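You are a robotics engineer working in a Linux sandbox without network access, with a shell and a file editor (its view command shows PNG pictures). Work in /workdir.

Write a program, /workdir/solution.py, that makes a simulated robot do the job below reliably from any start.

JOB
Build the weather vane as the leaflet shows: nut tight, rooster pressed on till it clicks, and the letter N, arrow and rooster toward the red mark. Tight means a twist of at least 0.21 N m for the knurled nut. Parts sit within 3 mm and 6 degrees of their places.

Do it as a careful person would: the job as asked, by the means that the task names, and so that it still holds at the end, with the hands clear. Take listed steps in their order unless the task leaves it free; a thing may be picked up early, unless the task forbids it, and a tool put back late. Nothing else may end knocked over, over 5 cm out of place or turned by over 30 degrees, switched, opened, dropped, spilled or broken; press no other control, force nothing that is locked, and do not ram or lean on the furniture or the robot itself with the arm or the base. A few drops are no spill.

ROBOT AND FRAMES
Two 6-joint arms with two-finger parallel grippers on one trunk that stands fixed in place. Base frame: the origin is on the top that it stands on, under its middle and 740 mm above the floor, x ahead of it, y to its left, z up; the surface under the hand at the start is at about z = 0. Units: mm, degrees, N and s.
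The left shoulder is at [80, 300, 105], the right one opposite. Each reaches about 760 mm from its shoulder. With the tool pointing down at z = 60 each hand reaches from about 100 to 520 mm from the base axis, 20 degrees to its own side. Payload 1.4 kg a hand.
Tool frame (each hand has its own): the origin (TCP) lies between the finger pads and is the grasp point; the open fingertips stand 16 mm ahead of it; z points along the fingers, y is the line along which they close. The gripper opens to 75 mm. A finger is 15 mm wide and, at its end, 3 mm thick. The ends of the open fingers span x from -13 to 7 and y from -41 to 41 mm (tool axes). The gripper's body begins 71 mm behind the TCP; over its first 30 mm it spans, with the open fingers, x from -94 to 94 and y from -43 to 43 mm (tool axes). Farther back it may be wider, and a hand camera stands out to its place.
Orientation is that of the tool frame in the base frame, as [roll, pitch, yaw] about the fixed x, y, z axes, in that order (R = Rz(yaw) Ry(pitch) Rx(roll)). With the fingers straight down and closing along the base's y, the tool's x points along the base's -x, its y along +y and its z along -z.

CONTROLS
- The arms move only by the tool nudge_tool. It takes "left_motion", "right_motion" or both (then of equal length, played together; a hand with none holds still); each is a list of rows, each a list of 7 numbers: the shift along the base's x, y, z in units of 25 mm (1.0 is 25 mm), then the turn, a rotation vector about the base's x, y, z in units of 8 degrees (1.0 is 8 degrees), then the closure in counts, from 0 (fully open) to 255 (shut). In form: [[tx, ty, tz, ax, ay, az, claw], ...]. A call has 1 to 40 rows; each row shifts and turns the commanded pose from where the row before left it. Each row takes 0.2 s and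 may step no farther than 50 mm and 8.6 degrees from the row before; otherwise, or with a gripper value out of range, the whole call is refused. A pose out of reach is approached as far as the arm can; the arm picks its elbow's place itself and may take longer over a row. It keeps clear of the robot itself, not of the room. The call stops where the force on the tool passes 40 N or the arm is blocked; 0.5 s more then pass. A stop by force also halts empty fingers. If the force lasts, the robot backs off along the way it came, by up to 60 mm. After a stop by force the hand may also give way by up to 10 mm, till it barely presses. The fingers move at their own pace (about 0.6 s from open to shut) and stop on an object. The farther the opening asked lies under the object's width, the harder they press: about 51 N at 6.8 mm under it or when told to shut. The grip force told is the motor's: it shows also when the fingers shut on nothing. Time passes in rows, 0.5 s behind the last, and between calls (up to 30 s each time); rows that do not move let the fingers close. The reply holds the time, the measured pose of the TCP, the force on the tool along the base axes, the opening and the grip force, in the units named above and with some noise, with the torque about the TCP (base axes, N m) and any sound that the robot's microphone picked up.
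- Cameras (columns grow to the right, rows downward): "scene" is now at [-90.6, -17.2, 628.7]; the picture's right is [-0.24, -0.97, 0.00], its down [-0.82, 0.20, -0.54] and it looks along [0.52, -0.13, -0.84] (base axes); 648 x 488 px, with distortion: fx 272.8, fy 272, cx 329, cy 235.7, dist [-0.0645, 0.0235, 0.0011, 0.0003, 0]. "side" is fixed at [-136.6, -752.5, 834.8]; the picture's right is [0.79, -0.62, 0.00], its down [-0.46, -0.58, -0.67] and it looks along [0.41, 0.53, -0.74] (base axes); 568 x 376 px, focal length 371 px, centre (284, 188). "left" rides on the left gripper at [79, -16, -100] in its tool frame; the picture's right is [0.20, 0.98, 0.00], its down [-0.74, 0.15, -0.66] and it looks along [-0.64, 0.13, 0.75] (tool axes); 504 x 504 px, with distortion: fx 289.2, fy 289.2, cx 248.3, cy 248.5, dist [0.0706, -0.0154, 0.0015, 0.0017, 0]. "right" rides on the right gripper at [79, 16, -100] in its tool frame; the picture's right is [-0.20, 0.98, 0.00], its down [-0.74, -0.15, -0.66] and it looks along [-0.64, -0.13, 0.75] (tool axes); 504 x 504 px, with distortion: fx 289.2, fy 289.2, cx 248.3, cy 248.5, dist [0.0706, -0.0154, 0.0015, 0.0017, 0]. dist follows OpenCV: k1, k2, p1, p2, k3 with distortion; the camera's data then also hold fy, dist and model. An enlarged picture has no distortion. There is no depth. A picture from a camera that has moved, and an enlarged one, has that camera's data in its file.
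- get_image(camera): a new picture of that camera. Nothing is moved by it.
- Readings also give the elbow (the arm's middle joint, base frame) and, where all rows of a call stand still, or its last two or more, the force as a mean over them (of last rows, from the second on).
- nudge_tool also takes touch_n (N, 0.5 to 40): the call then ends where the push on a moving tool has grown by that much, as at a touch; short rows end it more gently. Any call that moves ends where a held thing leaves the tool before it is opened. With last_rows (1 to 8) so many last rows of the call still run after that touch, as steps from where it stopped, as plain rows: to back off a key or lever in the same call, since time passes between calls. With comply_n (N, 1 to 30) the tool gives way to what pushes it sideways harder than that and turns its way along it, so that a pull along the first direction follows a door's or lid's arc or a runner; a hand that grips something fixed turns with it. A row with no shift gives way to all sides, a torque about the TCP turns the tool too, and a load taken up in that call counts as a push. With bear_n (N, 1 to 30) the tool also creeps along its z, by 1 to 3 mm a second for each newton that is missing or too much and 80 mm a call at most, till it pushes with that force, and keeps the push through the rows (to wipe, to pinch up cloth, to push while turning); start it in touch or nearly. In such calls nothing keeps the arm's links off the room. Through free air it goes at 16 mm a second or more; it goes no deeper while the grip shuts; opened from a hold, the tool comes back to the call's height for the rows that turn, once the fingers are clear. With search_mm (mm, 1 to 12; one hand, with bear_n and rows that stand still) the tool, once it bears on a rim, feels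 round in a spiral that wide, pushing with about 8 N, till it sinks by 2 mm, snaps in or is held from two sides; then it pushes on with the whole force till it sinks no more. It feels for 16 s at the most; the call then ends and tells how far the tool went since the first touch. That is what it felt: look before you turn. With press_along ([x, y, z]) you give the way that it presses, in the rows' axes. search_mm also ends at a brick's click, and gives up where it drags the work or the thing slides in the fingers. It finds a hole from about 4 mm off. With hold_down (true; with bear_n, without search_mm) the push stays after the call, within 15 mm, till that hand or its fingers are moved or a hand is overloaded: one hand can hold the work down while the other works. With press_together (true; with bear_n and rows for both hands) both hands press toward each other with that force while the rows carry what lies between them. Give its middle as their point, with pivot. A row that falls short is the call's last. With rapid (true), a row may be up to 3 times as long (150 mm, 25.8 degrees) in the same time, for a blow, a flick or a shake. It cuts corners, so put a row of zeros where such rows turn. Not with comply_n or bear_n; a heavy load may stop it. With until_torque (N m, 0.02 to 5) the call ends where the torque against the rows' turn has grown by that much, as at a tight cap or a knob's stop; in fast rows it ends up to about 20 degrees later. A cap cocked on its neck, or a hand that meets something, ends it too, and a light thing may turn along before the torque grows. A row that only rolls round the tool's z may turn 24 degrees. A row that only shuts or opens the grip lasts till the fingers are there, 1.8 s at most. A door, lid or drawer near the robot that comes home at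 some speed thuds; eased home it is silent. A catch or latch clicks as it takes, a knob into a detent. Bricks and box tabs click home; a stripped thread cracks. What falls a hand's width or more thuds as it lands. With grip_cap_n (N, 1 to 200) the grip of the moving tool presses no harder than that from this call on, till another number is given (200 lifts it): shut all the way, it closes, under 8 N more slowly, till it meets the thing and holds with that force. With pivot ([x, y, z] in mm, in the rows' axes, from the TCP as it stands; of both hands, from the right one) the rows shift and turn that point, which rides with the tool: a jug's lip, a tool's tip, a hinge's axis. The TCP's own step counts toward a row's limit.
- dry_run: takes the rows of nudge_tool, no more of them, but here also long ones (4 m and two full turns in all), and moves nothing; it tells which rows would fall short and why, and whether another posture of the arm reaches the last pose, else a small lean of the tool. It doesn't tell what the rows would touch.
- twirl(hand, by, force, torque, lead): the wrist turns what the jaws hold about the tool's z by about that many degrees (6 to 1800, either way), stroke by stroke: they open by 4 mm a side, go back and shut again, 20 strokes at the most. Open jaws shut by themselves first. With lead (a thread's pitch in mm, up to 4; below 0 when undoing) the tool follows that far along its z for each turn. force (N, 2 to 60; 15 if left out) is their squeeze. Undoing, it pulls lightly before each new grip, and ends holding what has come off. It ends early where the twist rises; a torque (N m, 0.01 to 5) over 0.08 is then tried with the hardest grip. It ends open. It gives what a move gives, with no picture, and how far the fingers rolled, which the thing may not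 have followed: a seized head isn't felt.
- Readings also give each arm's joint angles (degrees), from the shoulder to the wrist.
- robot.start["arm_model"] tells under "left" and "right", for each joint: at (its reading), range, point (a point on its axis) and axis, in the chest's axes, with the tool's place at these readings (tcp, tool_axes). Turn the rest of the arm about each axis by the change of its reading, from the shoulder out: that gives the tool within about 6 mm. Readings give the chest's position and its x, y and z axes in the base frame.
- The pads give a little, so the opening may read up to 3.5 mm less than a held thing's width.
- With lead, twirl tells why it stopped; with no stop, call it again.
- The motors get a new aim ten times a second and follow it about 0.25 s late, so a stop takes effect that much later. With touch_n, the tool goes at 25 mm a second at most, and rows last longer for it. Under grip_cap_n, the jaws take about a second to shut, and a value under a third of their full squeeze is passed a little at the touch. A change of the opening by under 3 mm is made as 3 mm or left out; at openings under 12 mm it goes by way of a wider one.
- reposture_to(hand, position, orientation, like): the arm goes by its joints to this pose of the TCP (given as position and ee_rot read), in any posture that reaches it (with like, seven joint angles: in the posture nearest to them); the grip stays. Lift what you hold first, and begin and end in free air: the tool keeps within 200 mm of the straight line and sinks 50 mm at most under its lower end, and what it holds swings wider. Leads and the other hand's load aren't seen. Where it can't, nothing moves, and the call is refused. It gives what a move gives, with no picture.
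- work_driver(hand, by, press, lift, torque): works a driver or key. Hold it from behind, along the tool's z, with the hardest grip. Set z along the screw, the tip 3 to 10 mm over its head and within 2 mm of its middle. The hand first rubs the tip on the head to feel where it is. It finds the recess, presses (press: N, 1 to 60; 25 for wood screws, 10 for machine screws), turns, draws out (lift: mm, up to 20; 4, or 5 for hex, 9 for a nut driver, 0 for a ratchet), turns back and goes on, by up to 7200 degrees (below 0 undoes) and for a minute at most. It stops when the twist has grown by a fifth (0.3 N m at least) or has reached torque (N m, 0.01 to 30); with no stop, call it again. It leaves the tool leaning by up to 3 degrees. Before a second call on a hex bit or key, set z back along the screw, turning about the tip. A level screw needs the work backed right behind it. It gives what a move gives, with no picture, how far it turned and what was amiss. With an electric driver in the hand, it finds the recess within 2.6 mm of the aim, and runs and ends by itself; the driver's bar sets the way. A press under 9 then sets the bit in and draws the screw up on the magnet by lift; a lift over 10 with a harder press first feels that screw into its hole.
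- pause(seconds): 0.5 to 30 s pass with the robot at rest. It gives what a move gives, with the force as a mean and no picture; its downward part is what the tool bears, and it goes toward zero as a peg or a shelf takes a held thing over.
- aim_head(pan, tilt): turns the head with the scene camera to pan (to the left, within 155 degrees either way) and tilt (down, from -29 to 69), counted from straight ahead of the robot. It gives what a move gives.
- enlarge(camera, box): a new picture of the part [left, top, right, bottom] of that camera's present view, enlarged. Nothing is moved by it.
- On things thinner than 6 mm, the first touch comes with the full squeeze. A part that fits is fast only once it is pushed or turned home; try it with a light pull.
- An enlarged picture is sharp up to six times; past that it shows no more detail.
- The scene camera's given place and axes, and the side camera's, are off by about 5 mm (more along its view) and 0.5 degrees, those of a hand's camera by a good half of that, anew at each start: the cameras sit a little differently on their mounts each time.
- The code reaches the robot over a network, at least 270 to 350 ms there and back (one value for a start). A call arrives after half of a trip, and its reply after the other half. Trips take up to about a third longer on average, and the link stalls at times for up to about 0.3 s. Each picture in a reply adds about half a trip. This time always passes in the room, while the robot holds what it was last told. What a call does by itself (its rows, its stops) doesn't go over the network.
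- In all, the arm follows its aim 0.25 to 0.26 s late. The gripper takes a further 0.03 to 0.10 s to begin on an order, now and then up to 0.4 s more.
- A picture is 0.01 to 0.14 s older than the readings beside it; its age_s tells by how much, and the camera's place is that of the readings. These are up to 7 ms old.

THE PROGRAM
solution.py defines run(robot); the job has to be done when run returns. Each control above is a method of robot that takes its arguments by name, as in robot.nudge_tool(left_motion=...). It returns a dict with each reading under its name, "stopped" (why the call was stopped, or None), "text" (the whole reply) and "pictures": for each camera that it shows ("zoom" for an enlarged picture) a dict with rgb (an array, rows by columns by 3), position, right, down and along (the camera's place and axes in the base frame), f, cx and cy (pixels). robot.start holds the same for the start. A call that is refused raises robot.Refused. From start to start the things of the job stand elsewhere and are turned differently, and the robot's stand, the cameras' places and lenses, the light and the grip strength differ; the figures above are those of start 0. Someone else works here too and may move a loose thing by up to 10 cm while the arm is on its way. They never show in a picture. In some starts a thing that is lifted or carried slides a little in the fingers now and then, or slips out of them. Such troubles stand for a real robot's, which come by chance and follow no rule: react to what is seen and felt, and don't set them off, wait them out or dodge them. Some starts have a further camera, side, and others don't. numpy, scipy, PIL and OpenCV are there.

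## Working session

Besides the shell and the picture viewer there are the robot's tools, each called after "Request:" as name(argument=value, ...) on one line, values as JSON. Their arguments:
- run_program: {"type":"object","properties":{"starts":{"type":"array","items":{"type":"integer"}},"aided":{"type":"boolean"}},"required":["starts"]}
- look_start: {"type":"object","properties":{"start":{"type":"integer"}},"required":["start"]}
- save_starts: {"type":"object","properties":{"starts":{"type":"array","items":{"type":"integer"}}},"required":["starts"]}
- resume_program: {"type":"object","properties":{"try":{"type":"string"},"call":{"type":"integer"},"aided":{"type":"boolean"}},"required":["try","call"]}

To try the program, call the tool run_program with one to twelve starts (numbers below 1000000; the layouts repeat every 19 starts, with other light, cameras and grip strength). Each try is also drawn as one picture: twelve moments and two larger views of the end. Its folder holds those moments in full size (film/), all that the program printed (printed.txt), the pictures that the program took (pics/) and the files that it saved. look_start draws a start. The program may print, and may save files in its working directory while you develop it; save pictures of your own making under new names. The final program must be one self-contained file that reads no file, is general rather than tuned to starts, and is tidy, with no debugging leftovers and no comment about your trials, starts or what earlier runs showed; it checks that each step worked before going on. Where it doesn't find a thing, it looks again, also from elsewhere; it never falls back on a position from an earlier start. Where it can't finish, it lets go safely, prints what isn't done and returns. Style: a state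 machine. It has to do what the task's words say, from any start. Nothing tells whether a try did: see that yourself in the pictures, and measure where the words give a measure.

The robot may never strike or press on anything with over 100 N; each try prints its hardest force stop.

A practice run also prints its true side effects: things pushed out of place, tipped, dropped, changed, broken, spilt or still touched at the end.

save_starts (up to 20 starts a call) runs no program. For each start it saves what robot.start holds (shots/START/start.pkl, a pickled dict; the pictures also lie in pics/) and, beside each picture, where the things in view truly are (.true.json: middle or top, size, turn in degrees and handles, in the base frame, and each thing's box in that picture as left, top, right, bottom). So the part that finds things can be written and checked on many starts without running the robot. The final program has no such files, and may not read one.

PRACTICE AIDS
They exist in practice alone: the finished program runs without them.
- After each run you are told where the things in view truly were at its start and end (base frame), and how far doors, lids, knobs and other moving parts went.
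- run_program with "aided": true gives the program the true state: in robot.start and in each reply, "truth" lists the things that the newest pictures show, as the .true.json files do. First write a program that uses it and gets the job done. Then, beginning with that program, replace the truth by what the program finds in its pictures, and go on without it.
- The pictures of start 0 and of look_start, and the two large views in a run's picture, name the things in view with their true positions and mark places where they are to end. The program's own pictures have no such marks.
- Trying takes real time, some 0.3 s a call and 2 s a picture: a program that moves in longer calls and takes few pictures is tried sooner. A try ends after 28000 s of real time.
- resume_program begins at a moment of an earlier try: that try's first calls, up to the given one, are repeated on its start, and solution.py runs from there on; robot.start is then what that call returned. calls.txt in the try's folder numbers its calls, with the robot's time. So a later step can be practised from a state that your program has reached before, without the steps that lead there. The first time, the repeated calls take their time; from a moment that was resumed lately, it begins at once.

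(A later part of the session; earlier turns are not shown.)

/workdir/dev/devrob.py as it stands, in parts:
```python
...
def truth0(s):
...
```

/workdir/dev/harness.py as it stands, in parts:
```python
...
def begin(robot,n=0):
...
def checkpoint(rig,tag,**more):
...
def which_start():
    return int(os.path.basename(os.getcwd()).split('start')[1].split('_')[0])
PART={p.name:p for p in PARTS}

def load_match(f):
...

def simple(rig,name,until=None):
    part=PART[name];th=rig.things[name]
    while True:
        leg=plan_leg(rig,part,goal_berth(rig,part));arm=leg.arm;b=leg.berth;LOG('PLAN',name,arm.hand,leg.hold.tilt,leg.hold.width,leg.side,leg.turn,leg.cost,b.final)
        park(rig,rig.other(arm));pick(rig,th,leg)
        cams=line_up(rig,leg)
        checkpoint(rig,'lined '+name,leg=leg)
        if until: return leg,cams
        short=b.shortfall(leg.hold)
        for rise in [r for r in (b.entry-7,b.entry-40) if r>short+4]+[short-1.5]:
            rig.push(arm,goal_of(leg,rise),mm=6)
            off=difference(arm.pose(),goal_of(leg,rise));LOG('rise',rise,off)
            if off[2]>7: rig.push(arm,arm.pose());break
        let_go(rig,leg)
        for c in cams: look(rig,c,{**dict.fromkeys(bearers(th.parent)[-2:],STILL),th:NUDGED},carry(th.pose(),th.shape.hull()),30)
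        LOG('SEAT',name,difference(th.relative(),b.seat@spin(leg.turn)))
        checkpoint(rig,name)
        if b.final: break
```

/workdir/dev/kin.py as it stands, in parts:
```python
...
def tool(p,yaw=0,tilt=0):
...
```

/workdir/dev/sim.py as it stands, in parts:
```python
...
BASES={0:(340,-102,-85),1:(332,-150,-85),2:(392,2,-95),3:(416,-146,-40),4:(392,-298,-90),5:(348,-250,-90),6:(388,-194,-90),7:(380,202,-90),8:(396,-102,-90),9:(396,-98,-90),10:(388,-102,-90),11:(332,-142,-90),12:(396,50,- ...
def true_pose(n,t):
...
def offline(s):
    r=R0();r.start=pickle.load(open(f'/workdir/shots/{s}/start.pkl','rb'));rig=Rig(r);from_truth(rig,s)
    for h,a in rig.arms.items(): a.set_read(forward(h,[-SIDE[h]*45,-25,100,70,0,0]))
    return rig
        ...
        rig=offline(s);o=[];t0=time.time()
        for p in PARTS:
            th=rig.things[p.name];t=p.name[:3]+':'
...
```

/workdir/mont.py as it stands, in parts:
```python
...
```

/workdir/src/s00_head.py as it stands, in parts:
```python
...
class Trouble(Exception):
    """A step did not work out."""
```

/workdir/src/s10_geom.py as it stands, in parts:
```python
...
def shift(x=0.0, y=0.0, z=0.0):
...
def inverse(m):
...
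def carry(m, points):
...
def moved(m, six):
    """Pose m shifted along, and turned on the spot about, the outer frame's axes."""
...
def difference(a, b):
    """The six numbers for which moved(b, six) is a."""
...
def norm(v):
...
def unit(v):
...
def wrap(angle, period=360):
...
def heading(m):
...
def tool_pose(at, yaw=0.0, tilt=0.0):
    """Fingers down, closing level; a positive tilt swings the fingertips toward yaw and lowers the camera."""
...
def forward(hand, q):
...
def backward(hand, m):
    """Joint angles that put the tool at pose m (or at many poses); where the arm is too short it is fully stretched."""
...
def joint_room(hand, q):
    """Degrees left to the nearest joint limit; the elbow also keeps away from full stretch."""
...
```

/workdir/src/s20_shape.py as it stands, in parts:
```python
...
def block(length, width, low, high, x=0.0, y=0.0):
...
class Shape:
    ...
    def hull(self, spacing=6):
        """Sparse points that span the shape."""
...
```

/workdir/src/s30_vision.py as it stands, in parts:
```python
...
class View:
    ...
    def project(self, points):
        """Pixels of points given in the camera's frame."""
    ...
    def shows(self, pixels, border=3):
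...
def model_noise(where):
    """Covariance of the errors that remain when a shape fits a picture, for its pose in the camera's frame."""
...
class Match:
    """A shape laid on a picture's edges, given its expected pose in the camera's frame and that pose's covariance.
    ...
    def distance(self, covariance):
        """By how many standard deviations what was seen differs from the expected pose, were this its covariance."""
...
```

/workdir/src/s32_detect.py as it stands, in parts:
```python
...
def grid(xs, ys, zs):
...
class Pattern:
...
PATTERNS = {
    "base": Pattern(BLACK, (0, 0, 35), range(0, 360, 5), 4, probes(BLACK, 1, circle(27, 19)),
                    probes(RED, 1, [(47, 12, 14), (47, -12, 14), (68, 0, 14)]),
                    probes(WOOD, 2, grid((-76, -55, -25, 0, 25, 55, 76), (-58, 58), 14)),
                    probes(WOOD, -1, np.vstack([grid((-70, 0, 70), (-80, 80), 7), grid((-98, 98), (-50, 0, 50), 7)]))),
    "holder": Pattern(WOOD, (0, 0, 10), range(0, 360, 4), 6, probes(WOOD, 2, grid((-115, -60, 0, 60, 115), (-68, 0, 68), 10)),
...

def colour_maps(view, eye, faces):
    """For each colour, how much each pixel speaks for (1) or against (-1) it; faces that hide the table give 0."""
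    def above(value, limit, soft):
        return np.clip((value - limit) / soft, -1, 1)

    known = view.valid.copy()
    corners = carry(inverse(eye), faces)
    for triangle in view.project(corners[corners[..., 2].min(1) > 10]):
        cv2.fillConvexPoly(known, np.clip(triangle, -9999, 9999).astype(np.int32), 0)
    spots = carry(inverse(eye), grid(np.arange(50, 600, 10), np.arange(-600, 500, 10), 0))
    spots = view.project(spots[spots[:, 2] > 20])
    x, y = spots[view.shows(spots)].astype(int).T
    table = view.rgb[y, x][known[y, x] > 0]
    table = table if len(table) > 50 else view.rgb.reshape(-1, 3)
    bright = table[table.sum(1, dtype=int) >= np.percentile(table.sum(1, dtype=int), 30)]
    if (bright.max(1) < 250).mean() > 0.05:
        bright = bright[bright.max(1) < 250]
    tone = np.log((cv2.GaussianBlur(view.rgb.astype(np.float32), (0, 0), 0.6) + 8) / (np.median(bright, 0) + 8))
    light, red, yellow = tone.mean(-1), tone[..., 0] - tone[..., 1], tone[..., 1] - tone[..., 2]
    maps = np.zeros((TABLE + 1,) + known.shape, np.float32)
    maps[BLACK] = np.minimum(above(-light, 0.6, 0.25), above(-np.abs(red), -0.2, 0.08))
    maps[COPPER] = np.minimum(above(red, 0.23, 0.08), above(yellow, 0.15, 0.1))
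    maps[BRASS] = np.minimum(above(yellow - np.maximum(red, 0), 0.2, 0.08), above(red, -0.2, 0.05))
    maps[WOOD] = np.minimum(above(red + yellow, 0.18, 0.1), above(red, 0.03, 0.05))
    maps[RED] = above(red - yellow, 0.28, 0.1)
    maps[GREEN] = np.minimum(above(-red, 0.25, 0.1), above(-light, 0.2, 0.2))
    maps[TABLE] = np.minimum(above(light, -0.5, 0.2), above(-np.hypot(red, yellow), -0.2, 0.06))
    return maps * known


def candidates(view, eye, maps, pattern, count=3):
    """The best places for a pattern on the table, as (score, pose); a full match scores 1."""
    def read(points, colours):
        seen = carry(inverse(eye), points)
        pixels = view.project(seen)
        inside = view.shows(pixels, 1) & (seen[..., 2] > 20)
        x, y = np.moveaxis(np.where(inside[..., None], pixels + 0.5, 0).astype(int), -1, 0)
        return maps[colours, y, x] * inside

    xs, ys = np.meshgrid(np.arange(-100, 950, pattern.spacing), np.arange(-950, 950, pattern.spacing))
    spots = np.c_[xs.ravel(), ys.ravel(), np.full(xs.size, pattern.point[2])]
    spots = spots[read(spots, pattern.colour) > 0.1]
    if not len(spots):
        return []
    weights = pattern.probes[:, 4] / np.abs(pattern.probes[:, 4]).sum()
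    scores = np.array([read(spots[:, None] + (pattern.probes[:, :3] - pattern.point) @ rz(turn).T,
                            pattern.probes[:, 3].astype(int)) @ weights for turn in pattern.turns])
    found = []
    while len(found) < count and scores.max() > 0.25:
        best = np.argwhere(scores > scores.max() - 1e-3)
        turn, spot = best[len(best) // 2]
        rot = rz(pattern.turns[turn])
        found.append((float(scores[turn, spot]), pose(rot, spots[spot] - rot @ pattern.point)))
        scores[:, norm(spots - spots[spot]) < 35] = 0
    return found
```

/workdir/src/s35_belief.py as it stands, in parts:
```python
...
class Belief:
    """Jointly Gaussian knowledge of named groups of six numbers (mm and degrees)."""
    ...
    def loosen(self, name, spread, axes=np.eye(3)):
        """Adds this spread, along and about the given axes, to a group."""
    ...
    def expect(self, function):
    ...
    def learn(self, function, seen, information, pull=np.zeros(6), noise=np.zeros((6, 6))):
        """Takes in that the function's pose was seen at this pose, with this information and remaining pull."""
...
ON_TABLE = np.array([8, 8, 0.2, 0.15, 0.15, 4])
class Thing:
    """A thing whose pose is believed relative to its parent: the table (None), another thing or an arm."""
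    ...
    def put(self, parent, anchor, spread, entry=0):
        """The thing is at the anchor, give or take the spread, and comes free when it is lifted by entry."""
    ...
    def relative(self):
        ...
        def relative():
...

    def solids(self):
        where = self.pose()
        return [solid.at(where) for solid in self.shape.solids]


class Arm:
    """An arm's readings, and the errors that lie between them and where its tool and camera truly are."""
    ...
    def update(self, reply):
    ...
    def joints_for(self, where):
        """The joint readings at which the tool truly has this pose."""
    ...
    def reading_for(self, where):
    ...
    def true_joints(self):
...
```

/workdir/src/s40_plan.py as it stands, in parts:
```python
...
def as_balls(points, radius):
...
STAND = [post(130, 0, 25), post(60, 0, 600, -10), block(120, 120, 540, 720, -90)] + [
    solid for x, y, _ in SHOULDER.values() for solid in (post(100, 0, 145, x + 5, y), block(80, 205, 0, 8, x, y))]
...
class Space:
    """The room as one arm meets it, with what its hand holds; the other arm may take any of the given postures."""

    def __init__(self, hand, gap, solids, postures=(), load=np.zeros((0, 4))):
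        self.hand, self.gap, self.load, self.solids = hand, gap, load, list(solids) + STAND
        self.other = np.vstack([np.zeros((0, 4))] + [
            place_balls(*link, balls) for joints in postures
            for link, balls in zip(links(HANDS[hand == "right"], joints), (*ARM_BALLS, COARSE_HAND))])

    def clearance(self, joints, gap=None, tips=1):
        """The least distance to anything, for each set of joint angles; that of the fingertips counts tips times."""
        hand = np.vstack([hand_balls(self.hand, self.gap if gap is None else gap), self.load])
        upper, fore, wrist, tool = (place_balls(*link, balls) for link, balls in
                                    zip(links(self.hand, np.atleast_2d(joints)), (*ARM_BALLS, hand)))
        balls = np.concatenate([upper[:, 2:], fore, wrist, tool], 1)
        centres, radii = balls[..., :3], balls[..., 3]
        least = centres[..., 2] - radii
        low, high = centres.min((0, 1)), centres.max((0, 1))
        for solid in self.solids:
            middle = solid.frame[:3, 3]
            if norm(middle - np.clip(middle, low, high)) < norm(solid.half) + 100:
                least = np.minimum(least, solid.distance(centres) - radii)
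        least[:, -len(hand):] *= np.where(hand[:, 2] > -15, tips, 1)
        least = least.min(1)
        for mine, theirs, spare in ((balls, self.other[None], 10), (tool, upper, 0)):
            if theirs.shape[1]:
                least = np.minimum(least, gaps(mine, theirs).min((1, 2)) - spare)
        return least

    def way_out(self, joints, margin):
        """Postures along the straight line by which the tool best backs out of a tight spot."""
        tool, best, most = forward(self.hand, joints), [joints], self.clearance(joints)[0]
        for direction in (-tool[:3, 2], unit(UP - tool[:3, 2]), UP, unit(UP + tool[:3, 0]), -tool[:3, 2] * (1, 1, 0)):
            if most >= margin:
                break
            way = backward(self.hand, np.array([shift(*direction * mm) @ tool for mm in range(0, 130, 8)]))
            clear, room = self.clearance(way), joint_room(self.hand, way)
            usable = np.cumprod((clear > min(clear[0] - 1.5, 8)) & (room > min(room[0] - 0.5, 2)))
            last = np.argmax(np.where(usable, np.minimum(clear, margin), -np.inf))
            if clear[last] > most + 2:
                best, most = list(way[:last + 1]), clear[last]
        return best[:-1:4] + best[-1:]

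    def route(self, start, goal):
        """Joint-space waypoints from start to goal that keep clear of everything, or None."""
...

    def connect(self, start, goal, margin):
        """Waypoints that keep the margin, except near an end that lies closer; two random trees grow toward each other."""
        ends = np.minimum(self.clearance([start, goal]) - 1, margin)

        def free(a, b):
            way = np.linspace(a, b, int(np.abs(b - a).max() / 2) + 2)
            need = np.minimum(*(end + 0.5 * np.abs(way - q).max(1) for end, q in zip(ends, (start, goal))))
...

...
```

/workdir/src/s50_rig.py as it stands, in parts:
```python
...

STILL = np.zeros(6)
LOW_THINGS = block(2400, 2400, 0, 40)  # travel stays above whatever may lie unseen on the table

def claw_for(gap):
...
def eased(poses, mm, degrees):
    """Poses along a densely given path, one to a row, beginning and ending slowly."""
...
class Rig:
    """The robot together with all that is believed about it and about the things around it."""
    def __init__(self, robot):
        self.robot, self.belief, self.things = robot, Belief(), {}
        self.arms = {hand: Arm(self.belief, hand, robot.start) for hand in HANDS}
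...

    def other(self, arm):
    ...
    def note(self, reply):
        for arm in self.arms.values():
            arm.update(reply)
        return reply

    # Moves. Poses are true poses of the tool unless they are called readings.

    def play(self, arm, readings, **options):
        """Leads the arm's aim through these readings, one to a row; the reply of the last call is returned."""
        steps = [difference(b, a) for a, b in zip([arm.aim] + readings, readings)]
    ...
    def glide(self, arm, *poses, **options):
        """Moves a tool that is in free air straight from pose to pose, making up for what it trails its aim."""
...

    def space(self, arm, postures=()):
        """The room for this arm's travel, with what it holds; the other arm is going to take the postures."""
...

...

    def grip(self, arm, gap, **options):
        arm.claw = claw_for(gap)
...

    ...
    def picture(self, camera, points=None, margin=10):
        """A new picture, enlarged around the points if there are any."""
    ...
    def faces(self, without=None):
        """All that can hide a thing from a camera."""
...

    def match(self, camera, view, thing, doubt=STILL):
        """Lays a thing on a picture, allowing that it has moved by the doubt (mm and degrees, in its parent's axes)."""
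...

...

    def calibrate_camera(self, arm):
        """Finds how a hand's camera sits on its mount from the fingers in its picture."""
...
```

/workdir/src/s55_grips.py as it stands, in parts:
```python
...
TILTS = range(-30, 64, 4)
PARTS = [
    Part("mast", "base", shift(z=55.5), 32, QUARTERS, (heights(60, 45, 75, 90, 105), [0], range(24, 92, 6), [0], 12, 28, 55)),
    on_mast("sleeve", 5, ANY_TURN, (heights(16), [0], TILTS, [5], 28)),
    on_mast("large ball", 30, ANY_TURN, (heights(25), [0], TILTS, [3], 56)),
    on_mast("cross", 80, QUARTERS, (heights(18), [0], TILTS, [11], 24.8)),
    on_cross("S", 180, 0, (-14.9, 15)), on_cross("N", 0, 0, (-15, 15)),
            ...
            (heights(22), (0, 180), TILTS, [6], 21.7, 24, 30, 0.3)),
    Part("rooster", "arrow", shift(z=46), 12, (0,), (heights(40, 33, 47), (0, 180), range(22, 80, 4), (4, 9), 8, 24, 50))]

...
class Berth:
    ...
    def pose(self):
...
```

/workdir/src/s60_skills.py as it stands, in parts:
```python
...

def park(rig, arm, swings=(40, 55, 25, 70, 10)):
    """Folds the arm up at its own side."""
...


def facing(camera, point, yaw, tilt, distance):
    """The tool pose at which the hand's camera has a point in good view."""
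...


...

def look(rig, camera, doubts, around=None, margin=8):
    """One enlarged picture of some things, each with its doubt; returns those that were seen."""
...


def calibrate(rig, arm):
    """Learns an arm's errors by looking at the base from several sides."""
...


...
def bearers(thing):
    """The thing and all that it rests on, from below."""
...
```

```bash
cd /workdir && python3 - <<'EOF'
p='src/s40_plan.py';s=open(p).read()
i=s.index('    def way_out(self');j=s.index('    def connect(self')
s=s[:i]+'''    def way_out(self, tool, then):
        """Where the tool best goes in a straight line to get out of a tight spot and have room in the space that follows."""
        best, most = tool, -np.inf
        for direction in (-tool[:3, 2], unit(UP - tool[:3, 2]), UP, unit(UP + tool[:3, 0]), -tool[:3, 2] * (1, 1, 0)):
            poses = np.array([shift(*direction * mm) @ tool for mm in range(0, 140, 7)])
            way = backward(self.hand, poses)
            clear, room = self.clearance(way, floor=0), joint_room(self.hand, way)
            usable = np.cumprod((clear > min(clear[0] - 1.5, 8)) & (room > min(room[0] - 0.5, 2)))
            clear = np.where(usable, np.minimum(np.minimum(clear, then.clearance(way)), 26), -np.inf)
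            if clear.max() > most + 2:
                best, most = poses[clear.argmax()], clear.max()
            if most == 26:
                break
        return best

'''+s[j:].replace("def connect(self, start, goal, margin)","def route(self, start, goal, margin)").replace("Waypoints that keep the margin, except near an end that lies closer; two random trees grow toward each other.","Joint-space waypoints that keep the margin, except near an end that lies closer; None if there are none.")
s=s.replace("def __init__(self, hand, gap, solids, postures=(), load=np.zeros((0, 4))):\n        self.hand, self.gap, self.load, self.solids = hand, gap, load, list(solids) + STAND",
"def __init__(self, hand, gap, solids, postures=(), load=np.zeros((0, 4)), floor=0):\n        self.hand, self.gap, self.load, self.floor, self.solids = hand, gap, load, floor, list(solids) + STAND")
s=s.replace("def clearance(self, joints, gap=None, tips=1):","def clearance(self, joints, gap=None, tips=1, floor=None):")
s=s.replace("least = centres[..., 2] - radii\n","least = centres[..., 2] - radii - (self.floor if floor is None else floor)\n")
open(p,'w').write(s)

p='src/s50_rig.py';s=open(p).read()
s=s.replace("LOW_THINGS = block(2400, 2400, 0, 40)  # travel stays above whatever may lie unseen on the table","LOW_THINGS = 40  # travel stays above whatever may lie unseen on the table")
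s=s.replace("STILL = np.zeros(6)\n","")
i=s.index('    def space(self');j=s.index('    def grip(self')
s=s[:i]+'''    def space(self, arm, gap=None, postures=()):
        """The room for this arm's travel, with what it holds; the other arm is going to take the postures."""
        load = as_balls(carry(arm.load.relative(), arm.load.shape.hull(10)), 3) if arm.load else np.zeros((0, 4))
        return Space(arm.hand, round(arm.gap if gap is None else gap), self.solids(arm.load),
                     [self.other(arm).true_joints(), *postures], load, LOW_THINGS)

    def travel(self, arm, where, gap=None, stop_short=False):
        """Takes the tool clear of everything to a pose, or only to the start of the last, straight stretch.

        The fingers take the new gap only after the hand has backed out into the open.
        """
        space, speed = self.space(arm, gap), (30, 6) if arm.load else (42, 8)
        out, before = self.space(arm).way_out(arm.pose(), space), space.way_out(where, space)
        ends = backward(arm.hand, np.array([out, before]))
        way = space.route(*ends, 22) or space.route(*ends, 12)
        if way is None:
            raise Trouble(f"there is no clear way for the {arm.hand} arm")
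        if norm(difference(out, arm.pose())) > 3:
            self.glide(arm, out, mm=20)
        corners, readings = [arm.joints] + [arm.joints_for(forward(arm.hand, joints)) for joints in way], []
        for a, b in zip(corners, corners[1:]):
            readings += eased([forward(arm.hand, joints) for joints in np.linspace(a, b, int(np.abs(b - a).max() / 3) + 2)], *speed)
        if not stop_short:
            readings += eased([readings[-1], arm.reading_for(where)], 20, 5)
        arm.aim, arm.claw = arm.read, arm.claw if gap is None else claw_for(gap)
        self.play(arm, readings)

'''+s[j:]
i=s.index('    def match(self');j=s.index('    def calibrate_camera')
s=s[:i]+'''    def match(self, camera, view, thing, doubt=0):
        """Lays a thing on a picture, allowing that it has moved by the doubt (mm and degrees, in its parent's axes)."""
        expected, covariance = self.belief.expect(lambda: inverse(camera.pose()) @ thing.pose())
        covariance += model_noise(expected)
        eye = inverse(camera.pose())
        root = np.kron(np.eye(2), (eye @ thing.parent.pose() if thing.parent else eye)[:3, :3]) * doubt
        match = Match(view, thing.shape, expected, covariance + root @ root.T, carry(eye, self.faces(thing)))
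        match.surprise = match.distance(covariance)
        return match

    def observe(self, camera, view, thing, doubt=None, least=0.55):
        """Learns a thing's pose from a picture, where it is expected or else within the doubt; tells whether it was seen."""
        match, moved_by = self.match(camera, view, thing), None
        if doubt is not None and match.count and (match.found < 0.8 or match.surprise > 3):
            wider = self.match(camera, view, thing, doubt)
            if wider.found > match.found + 0.07 or match.surprise > 3 and wider.found > match.found - 0.02:
                match, moved_by = wider, doubt
        if match.found < least or match.count < 25:
            return False
        if moved_by is not None:
            self.belief.loosen(thing.name, moved_by, thing.anchor[:3, :3].T)
        elif match.surprise > 3.5:
            self.belief.loosen((camera.name, "drift" if camera.arm else "mount"), Arm.DRIFT)
            self.unsettle(thing)
        self.belief.learn(lambda: inverse(camera.pose()) @ thing.pose(), match.pose, match.information, match.pull,
                          model_noise(match.pose))
        return True

    def unsettle(self, thing):
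        """A thing has been touched: it, and all that bears it, may have shifted within its play."""
        for bearer in thing.bearers():
            self.belief.loosen(bearer.name, PLAY.get(bearer.name, (0.3, 0.3, 0.2, 0.7, 0.7, 1)))

'''+s[j:]
s=s.replace("LOW_THINGS = 40","""PLAY = {"base": 0, "holder": (0.8, 0.8, 0, 0, 0, 0.4), "mast": (0.25, 0.25, 0.1, 0.6, 0.6, 1),
        "cross": (0.3, 0.3, 0.2, 0.8, 0.8, 1.5), "arrow": (0.3, 0.3, 0.2, 0.8, 0.8, 2)}
LOW_THINGS = 40""")
s=s.replace('''        self.robot, self.belief, self.things = robot, Belief(), {}''','''        self.robot, self.belief, self.things, self.snaps = robot, Belief(), {}, 0''')
s=s.replace('''            arm.update(reply)
        return reply
''','''            arm.update(reply)
        self.snaps += "snap" in reply["text"]
        return reply

    def thing(self, name):
        return self.things.setdefault(name, Thing(self.belief, name))
''')
open(p,'w').write(s)

p='src/s35_belief.py';s=open(p).read()
s=s.replace('''    def solids(self):
        where = self.pose()''','''    def bearers(self):
        """The things that this one rests on, from below, and then itself."""
        return (self.parent.bearers() if isinstance(self.parent, Thing) else []) + [self]

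    def points(self):
        return carry(self.pose(), self.shape.hull())

    def solids(self):
        where = self.pose()''')
open(p,'w').write(s)

p='src/s32_detect.py';s=open(p).read()
i=s.index('def colour_maps');j=s.index('def candidates')
s=s[:i]+'''def uncovered(view, eye, faces):
    """Which pixels show none of these faces."""
    free = view.valid.copy()
    corners = carry(inverse(eye), faces)
    for triangle in view.project(corners[corners[..., 2].min(1) > 10]):
        cv2.fillConvexPoly(free, np.clip(triangle, -9999, 9999).astype(np.int32), 0)
    return free


def colour_maps(view, eye, free):
    """For each colour, how much each pixel speaks for (1) or against (-1) it; the table's colour counts as neutral."""
    def above(value, limit, soft):
        return np.clip((value - limit) / soft, -1, 1)

    spots = carry(inverse(eye), grid(np.arange(50, 600, 10), np.arange(-600, 500, 10), 0))
    spots = view.project(spots[spots[:, 2] > 20])
    x, y = spots[view.shows(spots)].astype(int).T
    table = view.rgb[y, x][free[y, x] > 0]
'''+s[s.index("    table = table if len(table) > 50"):j].replace("known.shape","free.shape").replace("return maps * known","return maps")+s[j:]
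open(p,'w').write(s)
EOF
cat > src/s58_search.py <<'EOF'
# ---------------------------------------------------------------- finding things

IN_SLOT = (0.6, 0.6, 0.5, 1.5, 1.5, 2)
OBSTACLES = ("can", "leaflet", "stand")


def park(rig, arm, swing=40):
    """Folds the arm up high at its own side."""
    options = np.array([(-SIDE[arm.hand] * (swing + more), -25, 92, 70, 0, 0) for more in (0, 15, -15, 30, -30)], float)
    joints = options[np.argmax(np.minimum(rig.space(arm).clearance(options), 38))]
    if np.abs(arm.true_joints() - joints).max() > 8:
        rig.travel(arm, forward(arm.hand, joints))


def look(rig, camera, doubts, around=None, margin=8, least=0.55):
    """One enlarged picture of some things, each with its doubt; returns those that were seen."""
    view = rig.picture(camera, np.vstack([thing.points() for thing in doubts]) if around is None else around, margin)
    return [thing for thing, doubt in doubts.items() if rig.observe(camera, view, thing, doubt, least)]


def scan(rig, camera, names):
    """Searches one wide picture for things that stand on the table; each find is checked in an enlarged picture."""
    view, eye = rig.picture(camera), camera.pose()
    maps = colour_maps(view, eye, uncovered(view, eye, rig.faces()))
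    for name in names:
        for score, where in candidates(view, eye, maps * uncovered(view, eye, rig.faces()), PATTERNS[name]):
            if score < (0.7 if name in OBSTACLES else 0.55):
                break
            thing = rig.thing(name)
            thing.put(None, where, ON_TABLE)
            if name in OBSTACLES or look(rig, camera, {thing: None}, margin=25, least=0.5):
                break
            del rig.things[name]
        if name == "holder" and name in rig.things:
            for part, slot in SLOTS.items():
                rig.thing(part).put(thing, slot, IN_SLOT, PARTS[part].entry)


def head_views(rig):
    """Turns the head this way and that, with the arms folded at several places so that nothing stays behind them."""
    for swing in (40, 5, 85):
        for arm in rig.arms.values():
            park(rig, arm, swing)
        for pan in (-15, -60, 35):
            rig.note(rig.robot.aim_head(pan=pan, tilt=58))
            yield rig.cameras["scene"]


def survey(rig):
    for count, camera in enumerate(head_views(rig)):
        scan(rig, camera, [name for name in PATTERNS if name not in rig.things])
        missing = [name for name in PATTERNS if name not in rig.things]
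        if not missing or count >= 2 and set(missing) <= set(OBSTACLES):
            break
EOF
python3 - <<'EOF'
p='/workdir/src/s55_grips.py';s=open(p).read()
s=s.replace("PARTS = [\n","PARTS = {part.name: part for part in (\n").replace("8, 24, 50))]","8, 24, 50)))}")
open(p,'w').write(s)
p='/workdir/dev/sim.py';s=open(p).read()
s=s.replace("PART={p.name:p for p in PARTS}","PART=PARTS").replace("for p in PARTS:","for p in PARTS.values():").replace("-25,100,70","-25,92,70")
open(p,'w').write(s)
p='/workdir/dev/harness.py';s=open(p).read()
s=s.replace("PART={p.name:p for p in PARTS}\n","")
s=s[:s.index("def simple(")]
open(p,'w').write(s)
p='/workdir/src/s60_skills.py';s=open(p).read()
i=s.index("def park(");j=s.index("def facing(");s=s[:i]+s[j:]
i=s.index("def look(");j=s.index("def calibrate(");s=s[:i]+s[j:]
s=s.replace("STILL","None")
open(p,'w').write(s)
EOF
cat > solution.py <<'EOF'
import sys;sys.path.insert(0,'/workdir/dev')
from harness import *
def run(robot):
    rig=Rig(begin(robot));t0=time.time()
    for arm in rig.arms.values():
        rig.glide(arm,tool_pose(arm.pose()[:3,3]+(0,0,20)),tool_pose(arm.pose()[:3,3]*(1,1,0)+(-20,0,270),0,35))
    survey(rig)
    T=truth0(which_start());o=''
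    for n in PATTERNS:
        if n not in rig.things: o+=' %s:MISSING'%n;continue
        if n in T:
            d=difference(rig.things[n].pose(),true_pose(n,T[n]));a=0 if SHAPES[n].round else wrap(d[5],{'cross':90,'stand':180}.get(n,360))
            o+=' %s:%d/%d'%(n[:3],norm(d[:2]),a)
    print(o,'base',rig.things['base'].pose()[:2,3].round(),round(heading(rig.things['base'].pose())),BASES[which_start()%19],'real %d'%(time.time()-t0))
    checkpoint(rig,'survey')
EOF
cd dev && python3 -c "
from harness import *
for h in HANDS:
  for a in np.linspace(0,1,6):
    M=moved(tool_pose((398,-298*SIDE[h],154)),a*difference(tool_pose((378,-298*SIDE[h],270),0,35),tool_pose((398,-298*SIDE[h],154))));print(joint_room(h,backward(h,M)).round(),end=' ')
"
```

```text
-0.0 4.0 7.0 10.0 14.0 17.0 -0.0 4.0 7.0 10.0 14.0 17.0 
```

Request:
run_program(starts=[19,20,21,22])

```text
start 19: the program ran to its end; ended at 58 s after 39 calls; force stops 0; side effects: none; picture: runs/020_start19/film.png
truly, at the start (base frame, mm): vane mast middle [314.0, 95.0, 115.0], turned -99.0 degrees; spacer sleeve middle [161.0, 5.0, 13.0], turned 146.0 degrees; large copper ball middle [164.0, -115.0, 25.0], turned 89.0 degrees; compass cross middle [379.0, -433.0, 12.0], turned -101.0 degrees; north letter middle [242.0, 217.0, 41.0], turned -99.0 degrees; east letter middle [224.0, 99.0, 41.0], turned -99.0 degrees; south letter middle [251.0, 276.0, 41.0], turned -99.0 degrees; west letter middle [233.0, 158.0, 41.0], turned -99.0 degrees; small copper ball middle [157.0, -261.0, 16.0], turned 141.0 degrees; vane arrow middle [534.0, 23.0, 23.0], turned 82.0 degrees; knurled nut middle [52.0, -500.0, 7.0], turned 145.0 degrees; copper rooster middle [335.0, 232.0,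 70.0], turned -99.0 degrees; arrow stand middle [450.0, 170.0, 16.0], turned -90.0 degrees; letter holder middle [282.0, 181.0, 22.0], turned -99.0 degrees; weather vane leaflet middle [632.0, -455.0, 133.0], turned -96.0 degrees; porch watering can middle [690.0, 300.0, 151.0], turned -85.0 degrees
truly, at the end (base frame, mm): vane mast middle [314.0, 95.0, 115.0], turned -99.0 degrees; spacer sleeve middle [161.0, 5.0, 13.0], turned 146.0 degrees; large copper ball middle [164.0, -115.0, 25.0], turned 89.0 degrees; compass cross middle [379.0, -433.0, 12.0], turned -101.0 degrees; north letter middle [242.0, 217.0, 41.0], turned -99.0 degrees; east letter middle [224.0, 99.0, 41.0], turned -99.0 degrees; south letter middle [251.0, 276.0, 41.0], turned -99.0 degrees; west letter middle [233.0, 158.0, 41.0], turned -99.0 degrees; small copper ball middle [157.0, -261.0, 16.0], turned 141.0 degrees; vane arrow middle [534.0, 23.0, 23.0], turned 82.0 degrees; knurled nut middle [52.0, -500.0, 7.0], turned 145.0 degrees; copper rooster middle [335.0, 232.0, 70.0], turned -99.0 degrees
 hol:3/0 can:28/4 lea:5/-2 sta:2/-90 cro:5/0 arr:3/0 lar:3/0 sma:4/0 sle:2/0 nut:4/0 base [ 338. -103.] -90 (340, -102, -85) real 65
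ck survey 39;

start 20: the program ran to its end; ended at 32 s after 20 calls; force stops 0; side effects: none; picture: runs/020_start20/film.png
truly, at the start (base frame, mm): vane mast middle [368.0, 27.0, 115.0], turned -89.0 degrees; spacer sleeve middle [454.0, -526.0, 13.0], turned 82.0 degrees; large copper ball middle [286.0, -545.0, 25.0], turned -94.0 degrees; compass cross middle [388.0, -345.0, 12.0], turned 13.0 degrees; north letter middle [276.0, 136.0, 41.0], turned -89.0 degrees; east letter middle [278.0, 16.0, 41.0], turned -89.0 degrees; south letter middle [276.0, 196.0, 41.0], turned -89.0 degrees; west letter middle [277.0, 76.0, 41.0], turned -89.0 degrees; small copper ball middle [175.0, -184.0, 16.0], turned -115.0 degrees; vane arrow middle [174.0, 195.0, 23.0], turned -77.0 degrees; knurled nut middle [165.0, -302.0, 7.0], turned -73.0 degrees; copper rooster middle [366.0, 166.0, 70.0], turned -89.0 degrees; arrow stand middle [450.0, 120.0, 16.0], turned -90.0 degrees; letter holder middle [322.0, 106.0, 22.0], turned -89.0 degrees; weather vane leaflet middle [634.0, -453.0, 133.0], turned -93.0 degrees; porch watering can middle [690.0, 250.0, 151.0], turned -85.0 degrees
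truly, at the end (base frame, mm): vane mast middle [368.0, 27.0, 115.0], turned -89.0 degrees; spacer sleeve middle [454.0, -526.0, 13.0], turned 82.0 degrees; large copper ball middle [286.0, -545.0, 25.0], turned -94.0 degrees; compass cross middle [388.0, -345.0, 12.0], turned 13.0 degrees; north letter middle [276.0, 136.0, 41.0], turned -89.0 degrees; east letter middle [278.0, 16.0, 41.0], turned -89.0 degrees; south letter middle [276.0, 196.0, 41.0], turned -89.0 degrees; west letter middle [277.0, 76.0, 41.0], turned -89.0 degrees; small copper ball middle [175.0, -184.0, 16.0], turned -115.0 degrees; vane arrow middle [174.0, 195.0, 23.0], turned -77.0 degrees; knurled nut middle [165.0, -302.0, 7.0], turned -73.0 degrees; copper rooster middle [366.0, 166.0, 70.0], turned -89.0 degrees; weather vane leaflet middle [634.0, -453.0, 133.0], turned -93.0 degrees
 hol:9/0 can:29/4 lea:18/-3 sta:737/0 cro:8/0 arr:3/0 lar:10/0 sma:7/0 sle:10/0 nut:8/0 base [ 346. -144.] -89 (332, -150, -85) real 40
ck survey 20;

start 21: the program ran to its end; ended at 62 s after 46 calls; force stops 0; side effects: none; picture: runs/020_start21/film.png
truly, at the start (base frame, mm): vane mast middle [355.0, 221.0, 115.0], turned -100.0 degrees; spacer sleeve middle [550.0, 65.0, 13.0], turned -175.0 degrees; large copper ball middle [116.0, -426.0, 25.0], turned 173.0 degrees; compass cross middle [353.0, -260.0, 12.0], turned -10.0 degrees; north letter middle [285.0, 345.0, 41.0], turned -100.0 degrees; east letter middle [264.0, 226.0, 41.0], turned -100.0 degrees; south letter middle [295.0, 404.0, 41.0], turned -100.0 degrees; west letter middle [275.0, 285.0, 41.0], turned -100.0 degrees; small copper ball middle [537.0, -60.0, 16.0], turned 86.0 degrees;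 vane arrow middle [548.0, 236.0, 24.0], turned -122.0 degrees; knurled nut middle [455.0, -481.0, 7.0], turned 153.0 degrees; copper rooster middle [378.0, 358.0, 70.0], turned -100.0 degrees; letter holder middle [324.0, 307.0, 22.0], turned -100.0 degrees; arrow stand middle [527.0, 189.0, 16.0], turned -105.0 degrees; weather vane leaflet middle [667.0, -368.0, 133.0], turned -92.0 degrees; porch watering can middle [740.0, 400.0, 151.0], turned -85.0 degrees
truly, at the end (base frame, mm): vane mast middle [355.0, 221.0, 115.0], turned -100.0 degrees; spacer sleeve middle [550.0, 65.0, 13.0], turned -175.0 degrees; large copper ball middle [116.0, -426.0, 25.0], turned 173.0 degrees; compass cross middle [353.0, -260.0, 12.0], turned -10.0 degrees; north letter middle [285.0, 345.0, 41.0], turned -100.0 degrees; east letter middle [264.0, 226.0, 41.0], turned -100.0 degrees; south letter middle [295.0, 404.0, 41.0], turned -100.0 degrees; west letter middle [275.0, 285.0, 41.0], turned -100.0 degrees; small copper ball middle [537.0, -60.0, 16.0], turned 86.0 degrees; vane arrow middle [548.0, 236.0, 24.0], turned -122.0 degrees; knurled nut middle [455.0, -481.0, 7.0], turned 153.0 degrees; copper rooster middle [378.0, 358.0, 70.0], turned -100.0 degrees
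 hol:2/0 can:21/-5 lea:6/-4 sta:5/75 cro:2/0 arr:4/0 large ball:MISSING sma:3/0 sle:2/0 nut:3/0 base [390.  -3.] -90 (392, 2, -95) real 73
ck survey 46;

start 22: the program ran to its end; ended at 45 s after 29 calls; force stops 0; side effects: none; picture: runs/020_start22/film.png
truly, at the start (base frame, mm): vane mast middle [279.0, 31.0, 115.0], turned -41.0 degrees; spacer sleeve middle [210.0, -169.0, 13.0], turned -178.0 degrees; large copper ball middle [688.0, -493.0, 25.0], turned -100.0 degrees; compass cross middle [571.0, -286.0, 12.0], turned 120.0 degrees; north letter middle [137.0, 35.0, 41.0], turned -41.0 degrees; east letter middle [228.0, -43.0, 41.0], turned -41.0 degrees; south letter middle [92.0, 74.0, 41.0], turned -41.0 degrees; west letter middle [182.0, -4.0, 41.0], turned -41.0 degrees; small copper ball middle [304.0, -348.0, 16.0], turned -85.0 degrees; vane arrow middle [457.0, 29.0, 23.0], turned -145.0 degrees; knurled nut middle [393.0, -574.0, 7.0], turned 8.0 degrees; copper rooster middle [174.0, 122.0, 70.0], turned -41.0 degrees; porch watering can middle [382.0, 382.0, 151.0], turned -40.0 degrees; arrow stand middle [304.0, 120.0, 16.0], turned -45.0 degrees; letter holder middle [189.0, 49.0, 22.0], turned -41.0 degrees; weather vane leaflet middle [828.0, -169.0, 133.0], turned -38.0 degrees
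truly, at the end (base frame, mm): vane mast middle [279.0, 31.0, 115.0], turned -41.0 degrees; spacer sleeve middle [210.0, -169.0, 13.0], turned -178.0 degrees; large copper ball middle [688.0, -493.0, 25.0], turned -100.0 degrees; compass cross middle [571.0, -286.0, 12.0], turned 120.0 degrees; north letter middle [137.0, 35.0, 41.0], turned -41.0 degrees; east letter middle [228.0, -43.0, 41.0], turned -41.0 degrees; south letter middle [92.0, 74.0, 41.0], turned -41.0 degrees; west letter middle [182.0, -4.0, 41.0], turned -41.0 degrees; small copper ball middle [304.0, -348.0, 16.0], turned -85.0 degrees; vane arrow middle [457.0, 29.0, 23.0], turned -145.0 degrees; knurled nut middle [393.0, -574.0, 7.0], turned 8.0 degrees; copper rooster middle [174.0, 122.0, 70.0], turned -41.0 degrees; porch watering can middle [382.0, 382.0, 151.0], turned -40.0 degrees; arrow stand middle [304.0, 120.0, 16.0], turned -45.0 degrees; letter holder middle [189.0, 49.0, 22.0], turned -41.0 degrees
 hol:9/0 can:22/0 lea:7/0 sta:4/-15 cro:6/0 arr:7/0 lar:7/0 sma:6/0 sle:6/0 nut:5/0 base [ 411. -149.] -45 (416, -146, -40) real 54
ck survey 29;
```

```bash
cd /workdir && grep -E "^#|@" runs/020_start22/log.txt | head -8 | cut -c1-170; grep "large" runs/020_start21/log.txt | cut -c1-120; python3 mont.py v/a.png 3 480 runs/020_start22/pics/000_scene.png $(ls runs/020_start22/pics/*_scene.png | sed -n 2p) $(ls runs/020_start21/pics/*_scene.png | sed -n '1p;3p;6p;9p')
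```

```text
#1 t3.1 r n12 d[-20. 0. 139.8 -0.2 -34.7 0.1] c0 -> p[378.9, -297.5, 270.0] F[1.8, 1.0, 2.9] M[0.04, 0.07, 0.02] gap75.0/0 
#2 t6.1 l n11 d[-20. -0. 121.5 -0. -35.5 0.2] c0 -> p[279.7, 242.0, 268.3] F[0.3, 0.4, -0.8] M[0.0, 0.01, -0.03] gap75.0/0 
#3 t8.7 r n9 d[-133.5 -158.1 19.9 -2.7 -7.6 -40. ] c0 -> p[247.0, -455.6, 292.0] F[0.4, 0.7, 1.5] M[-0.02, -0.05, -0.03] gap75.0/0 
#4 t11.3 l n9 d[-34.2 213.7 21.1 2.8 -7.2 40.2] c0 -> p[243.8, 456.5, 291.4] F[0.9, 0.1, 0.8] M[-0.01, 0.04, 0.03] gap75.0/0 
 @7 base found 0.61 n500 off[-0.6 -4.4 6.9 0.1 2.6 4.1] sd[11.8 11. 10.5 0.5 2.2 3.4] cpu0.2
 @8 holder found 0.43 n838 off[-0.4 2.4 3. 0.3 0.1 0.7] sd[9.3 8. 6.6 0.3 2.1 3.4] cpu0.2
 @9 cross found 0.80 n500 off[ 0.1 -2. 3.4 -0. -0.1 -0.3] sd[10.1 8.2 6.8 0.3 2.1 3.4] cpu0.1
 @10 arrow found 0.71 n761 off[ 0.7 2.5 -2. -0.3 0.3 0.4] sd[9.1 7.8 6.3 0.3 2.1 3.4] cpu0.1
 @11 large ball found 0.17 n312 off[ 3.9 7.1 1. -0.2 6.7 11. ] sd[9.3 7.9 6.2 0.3 2.1 3.4] cpu0.1
 @12 large ball found 0.11 n312 off[ -7.5 2.2 3.3 0.5 -8.1 -13. ] sd[9.2 8.1 6.3 0.3 2.1 3.4] cpu0.1
 @13 large ball found 0.05 n312 off[6.4 2.9 5.1 0. 4.2 5.4] sd[9.3 8.4 6.4 0.3 2.1 3.4] cpu0.1
 @22 large ball found 0.16 n312 off[-4.4 -5. -1.9 -0.2 0.1 0.2] sd[8.6 7.3 6. 0.3 2.1 3.4] cpu0.1
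 @23 large ball found 0.05 n312 off[ 4.7 3.5 -1. -0.2 -3.6 -5.5] sd[8.7 7.4 6. 0.3 2.1 3.4] cpu0.1
 @29 large ball found 0.07 n312 off[ 7.7 -1.6 -4.6 -0.2 -0.3 -0.5] sd[8.8 7.7 5.9 0.3 2.1 3.4] cpu0.1
 @30 large ball found 0.06 n312 off[ 2. 0.6 1.1 -0.1 2.2 3.6] sd[8.8 7.8 6. 0.3 2.1 3.4] cpu0.1
 @36 large ball found 0.15 n312 off[-3. -2.7 -3.6 -0.6 -4.7 -7.1] sd[8.6 7.3 6. 0.3 2.1 3.4] cpu0.1
 @37 large ball found 0.04 n312 off[ 2.3 -0.8 3.6 0. -1.1 -2.2] sd[8.7 7.4 6. 0.3 2.1 3.4] cpu0.1
```

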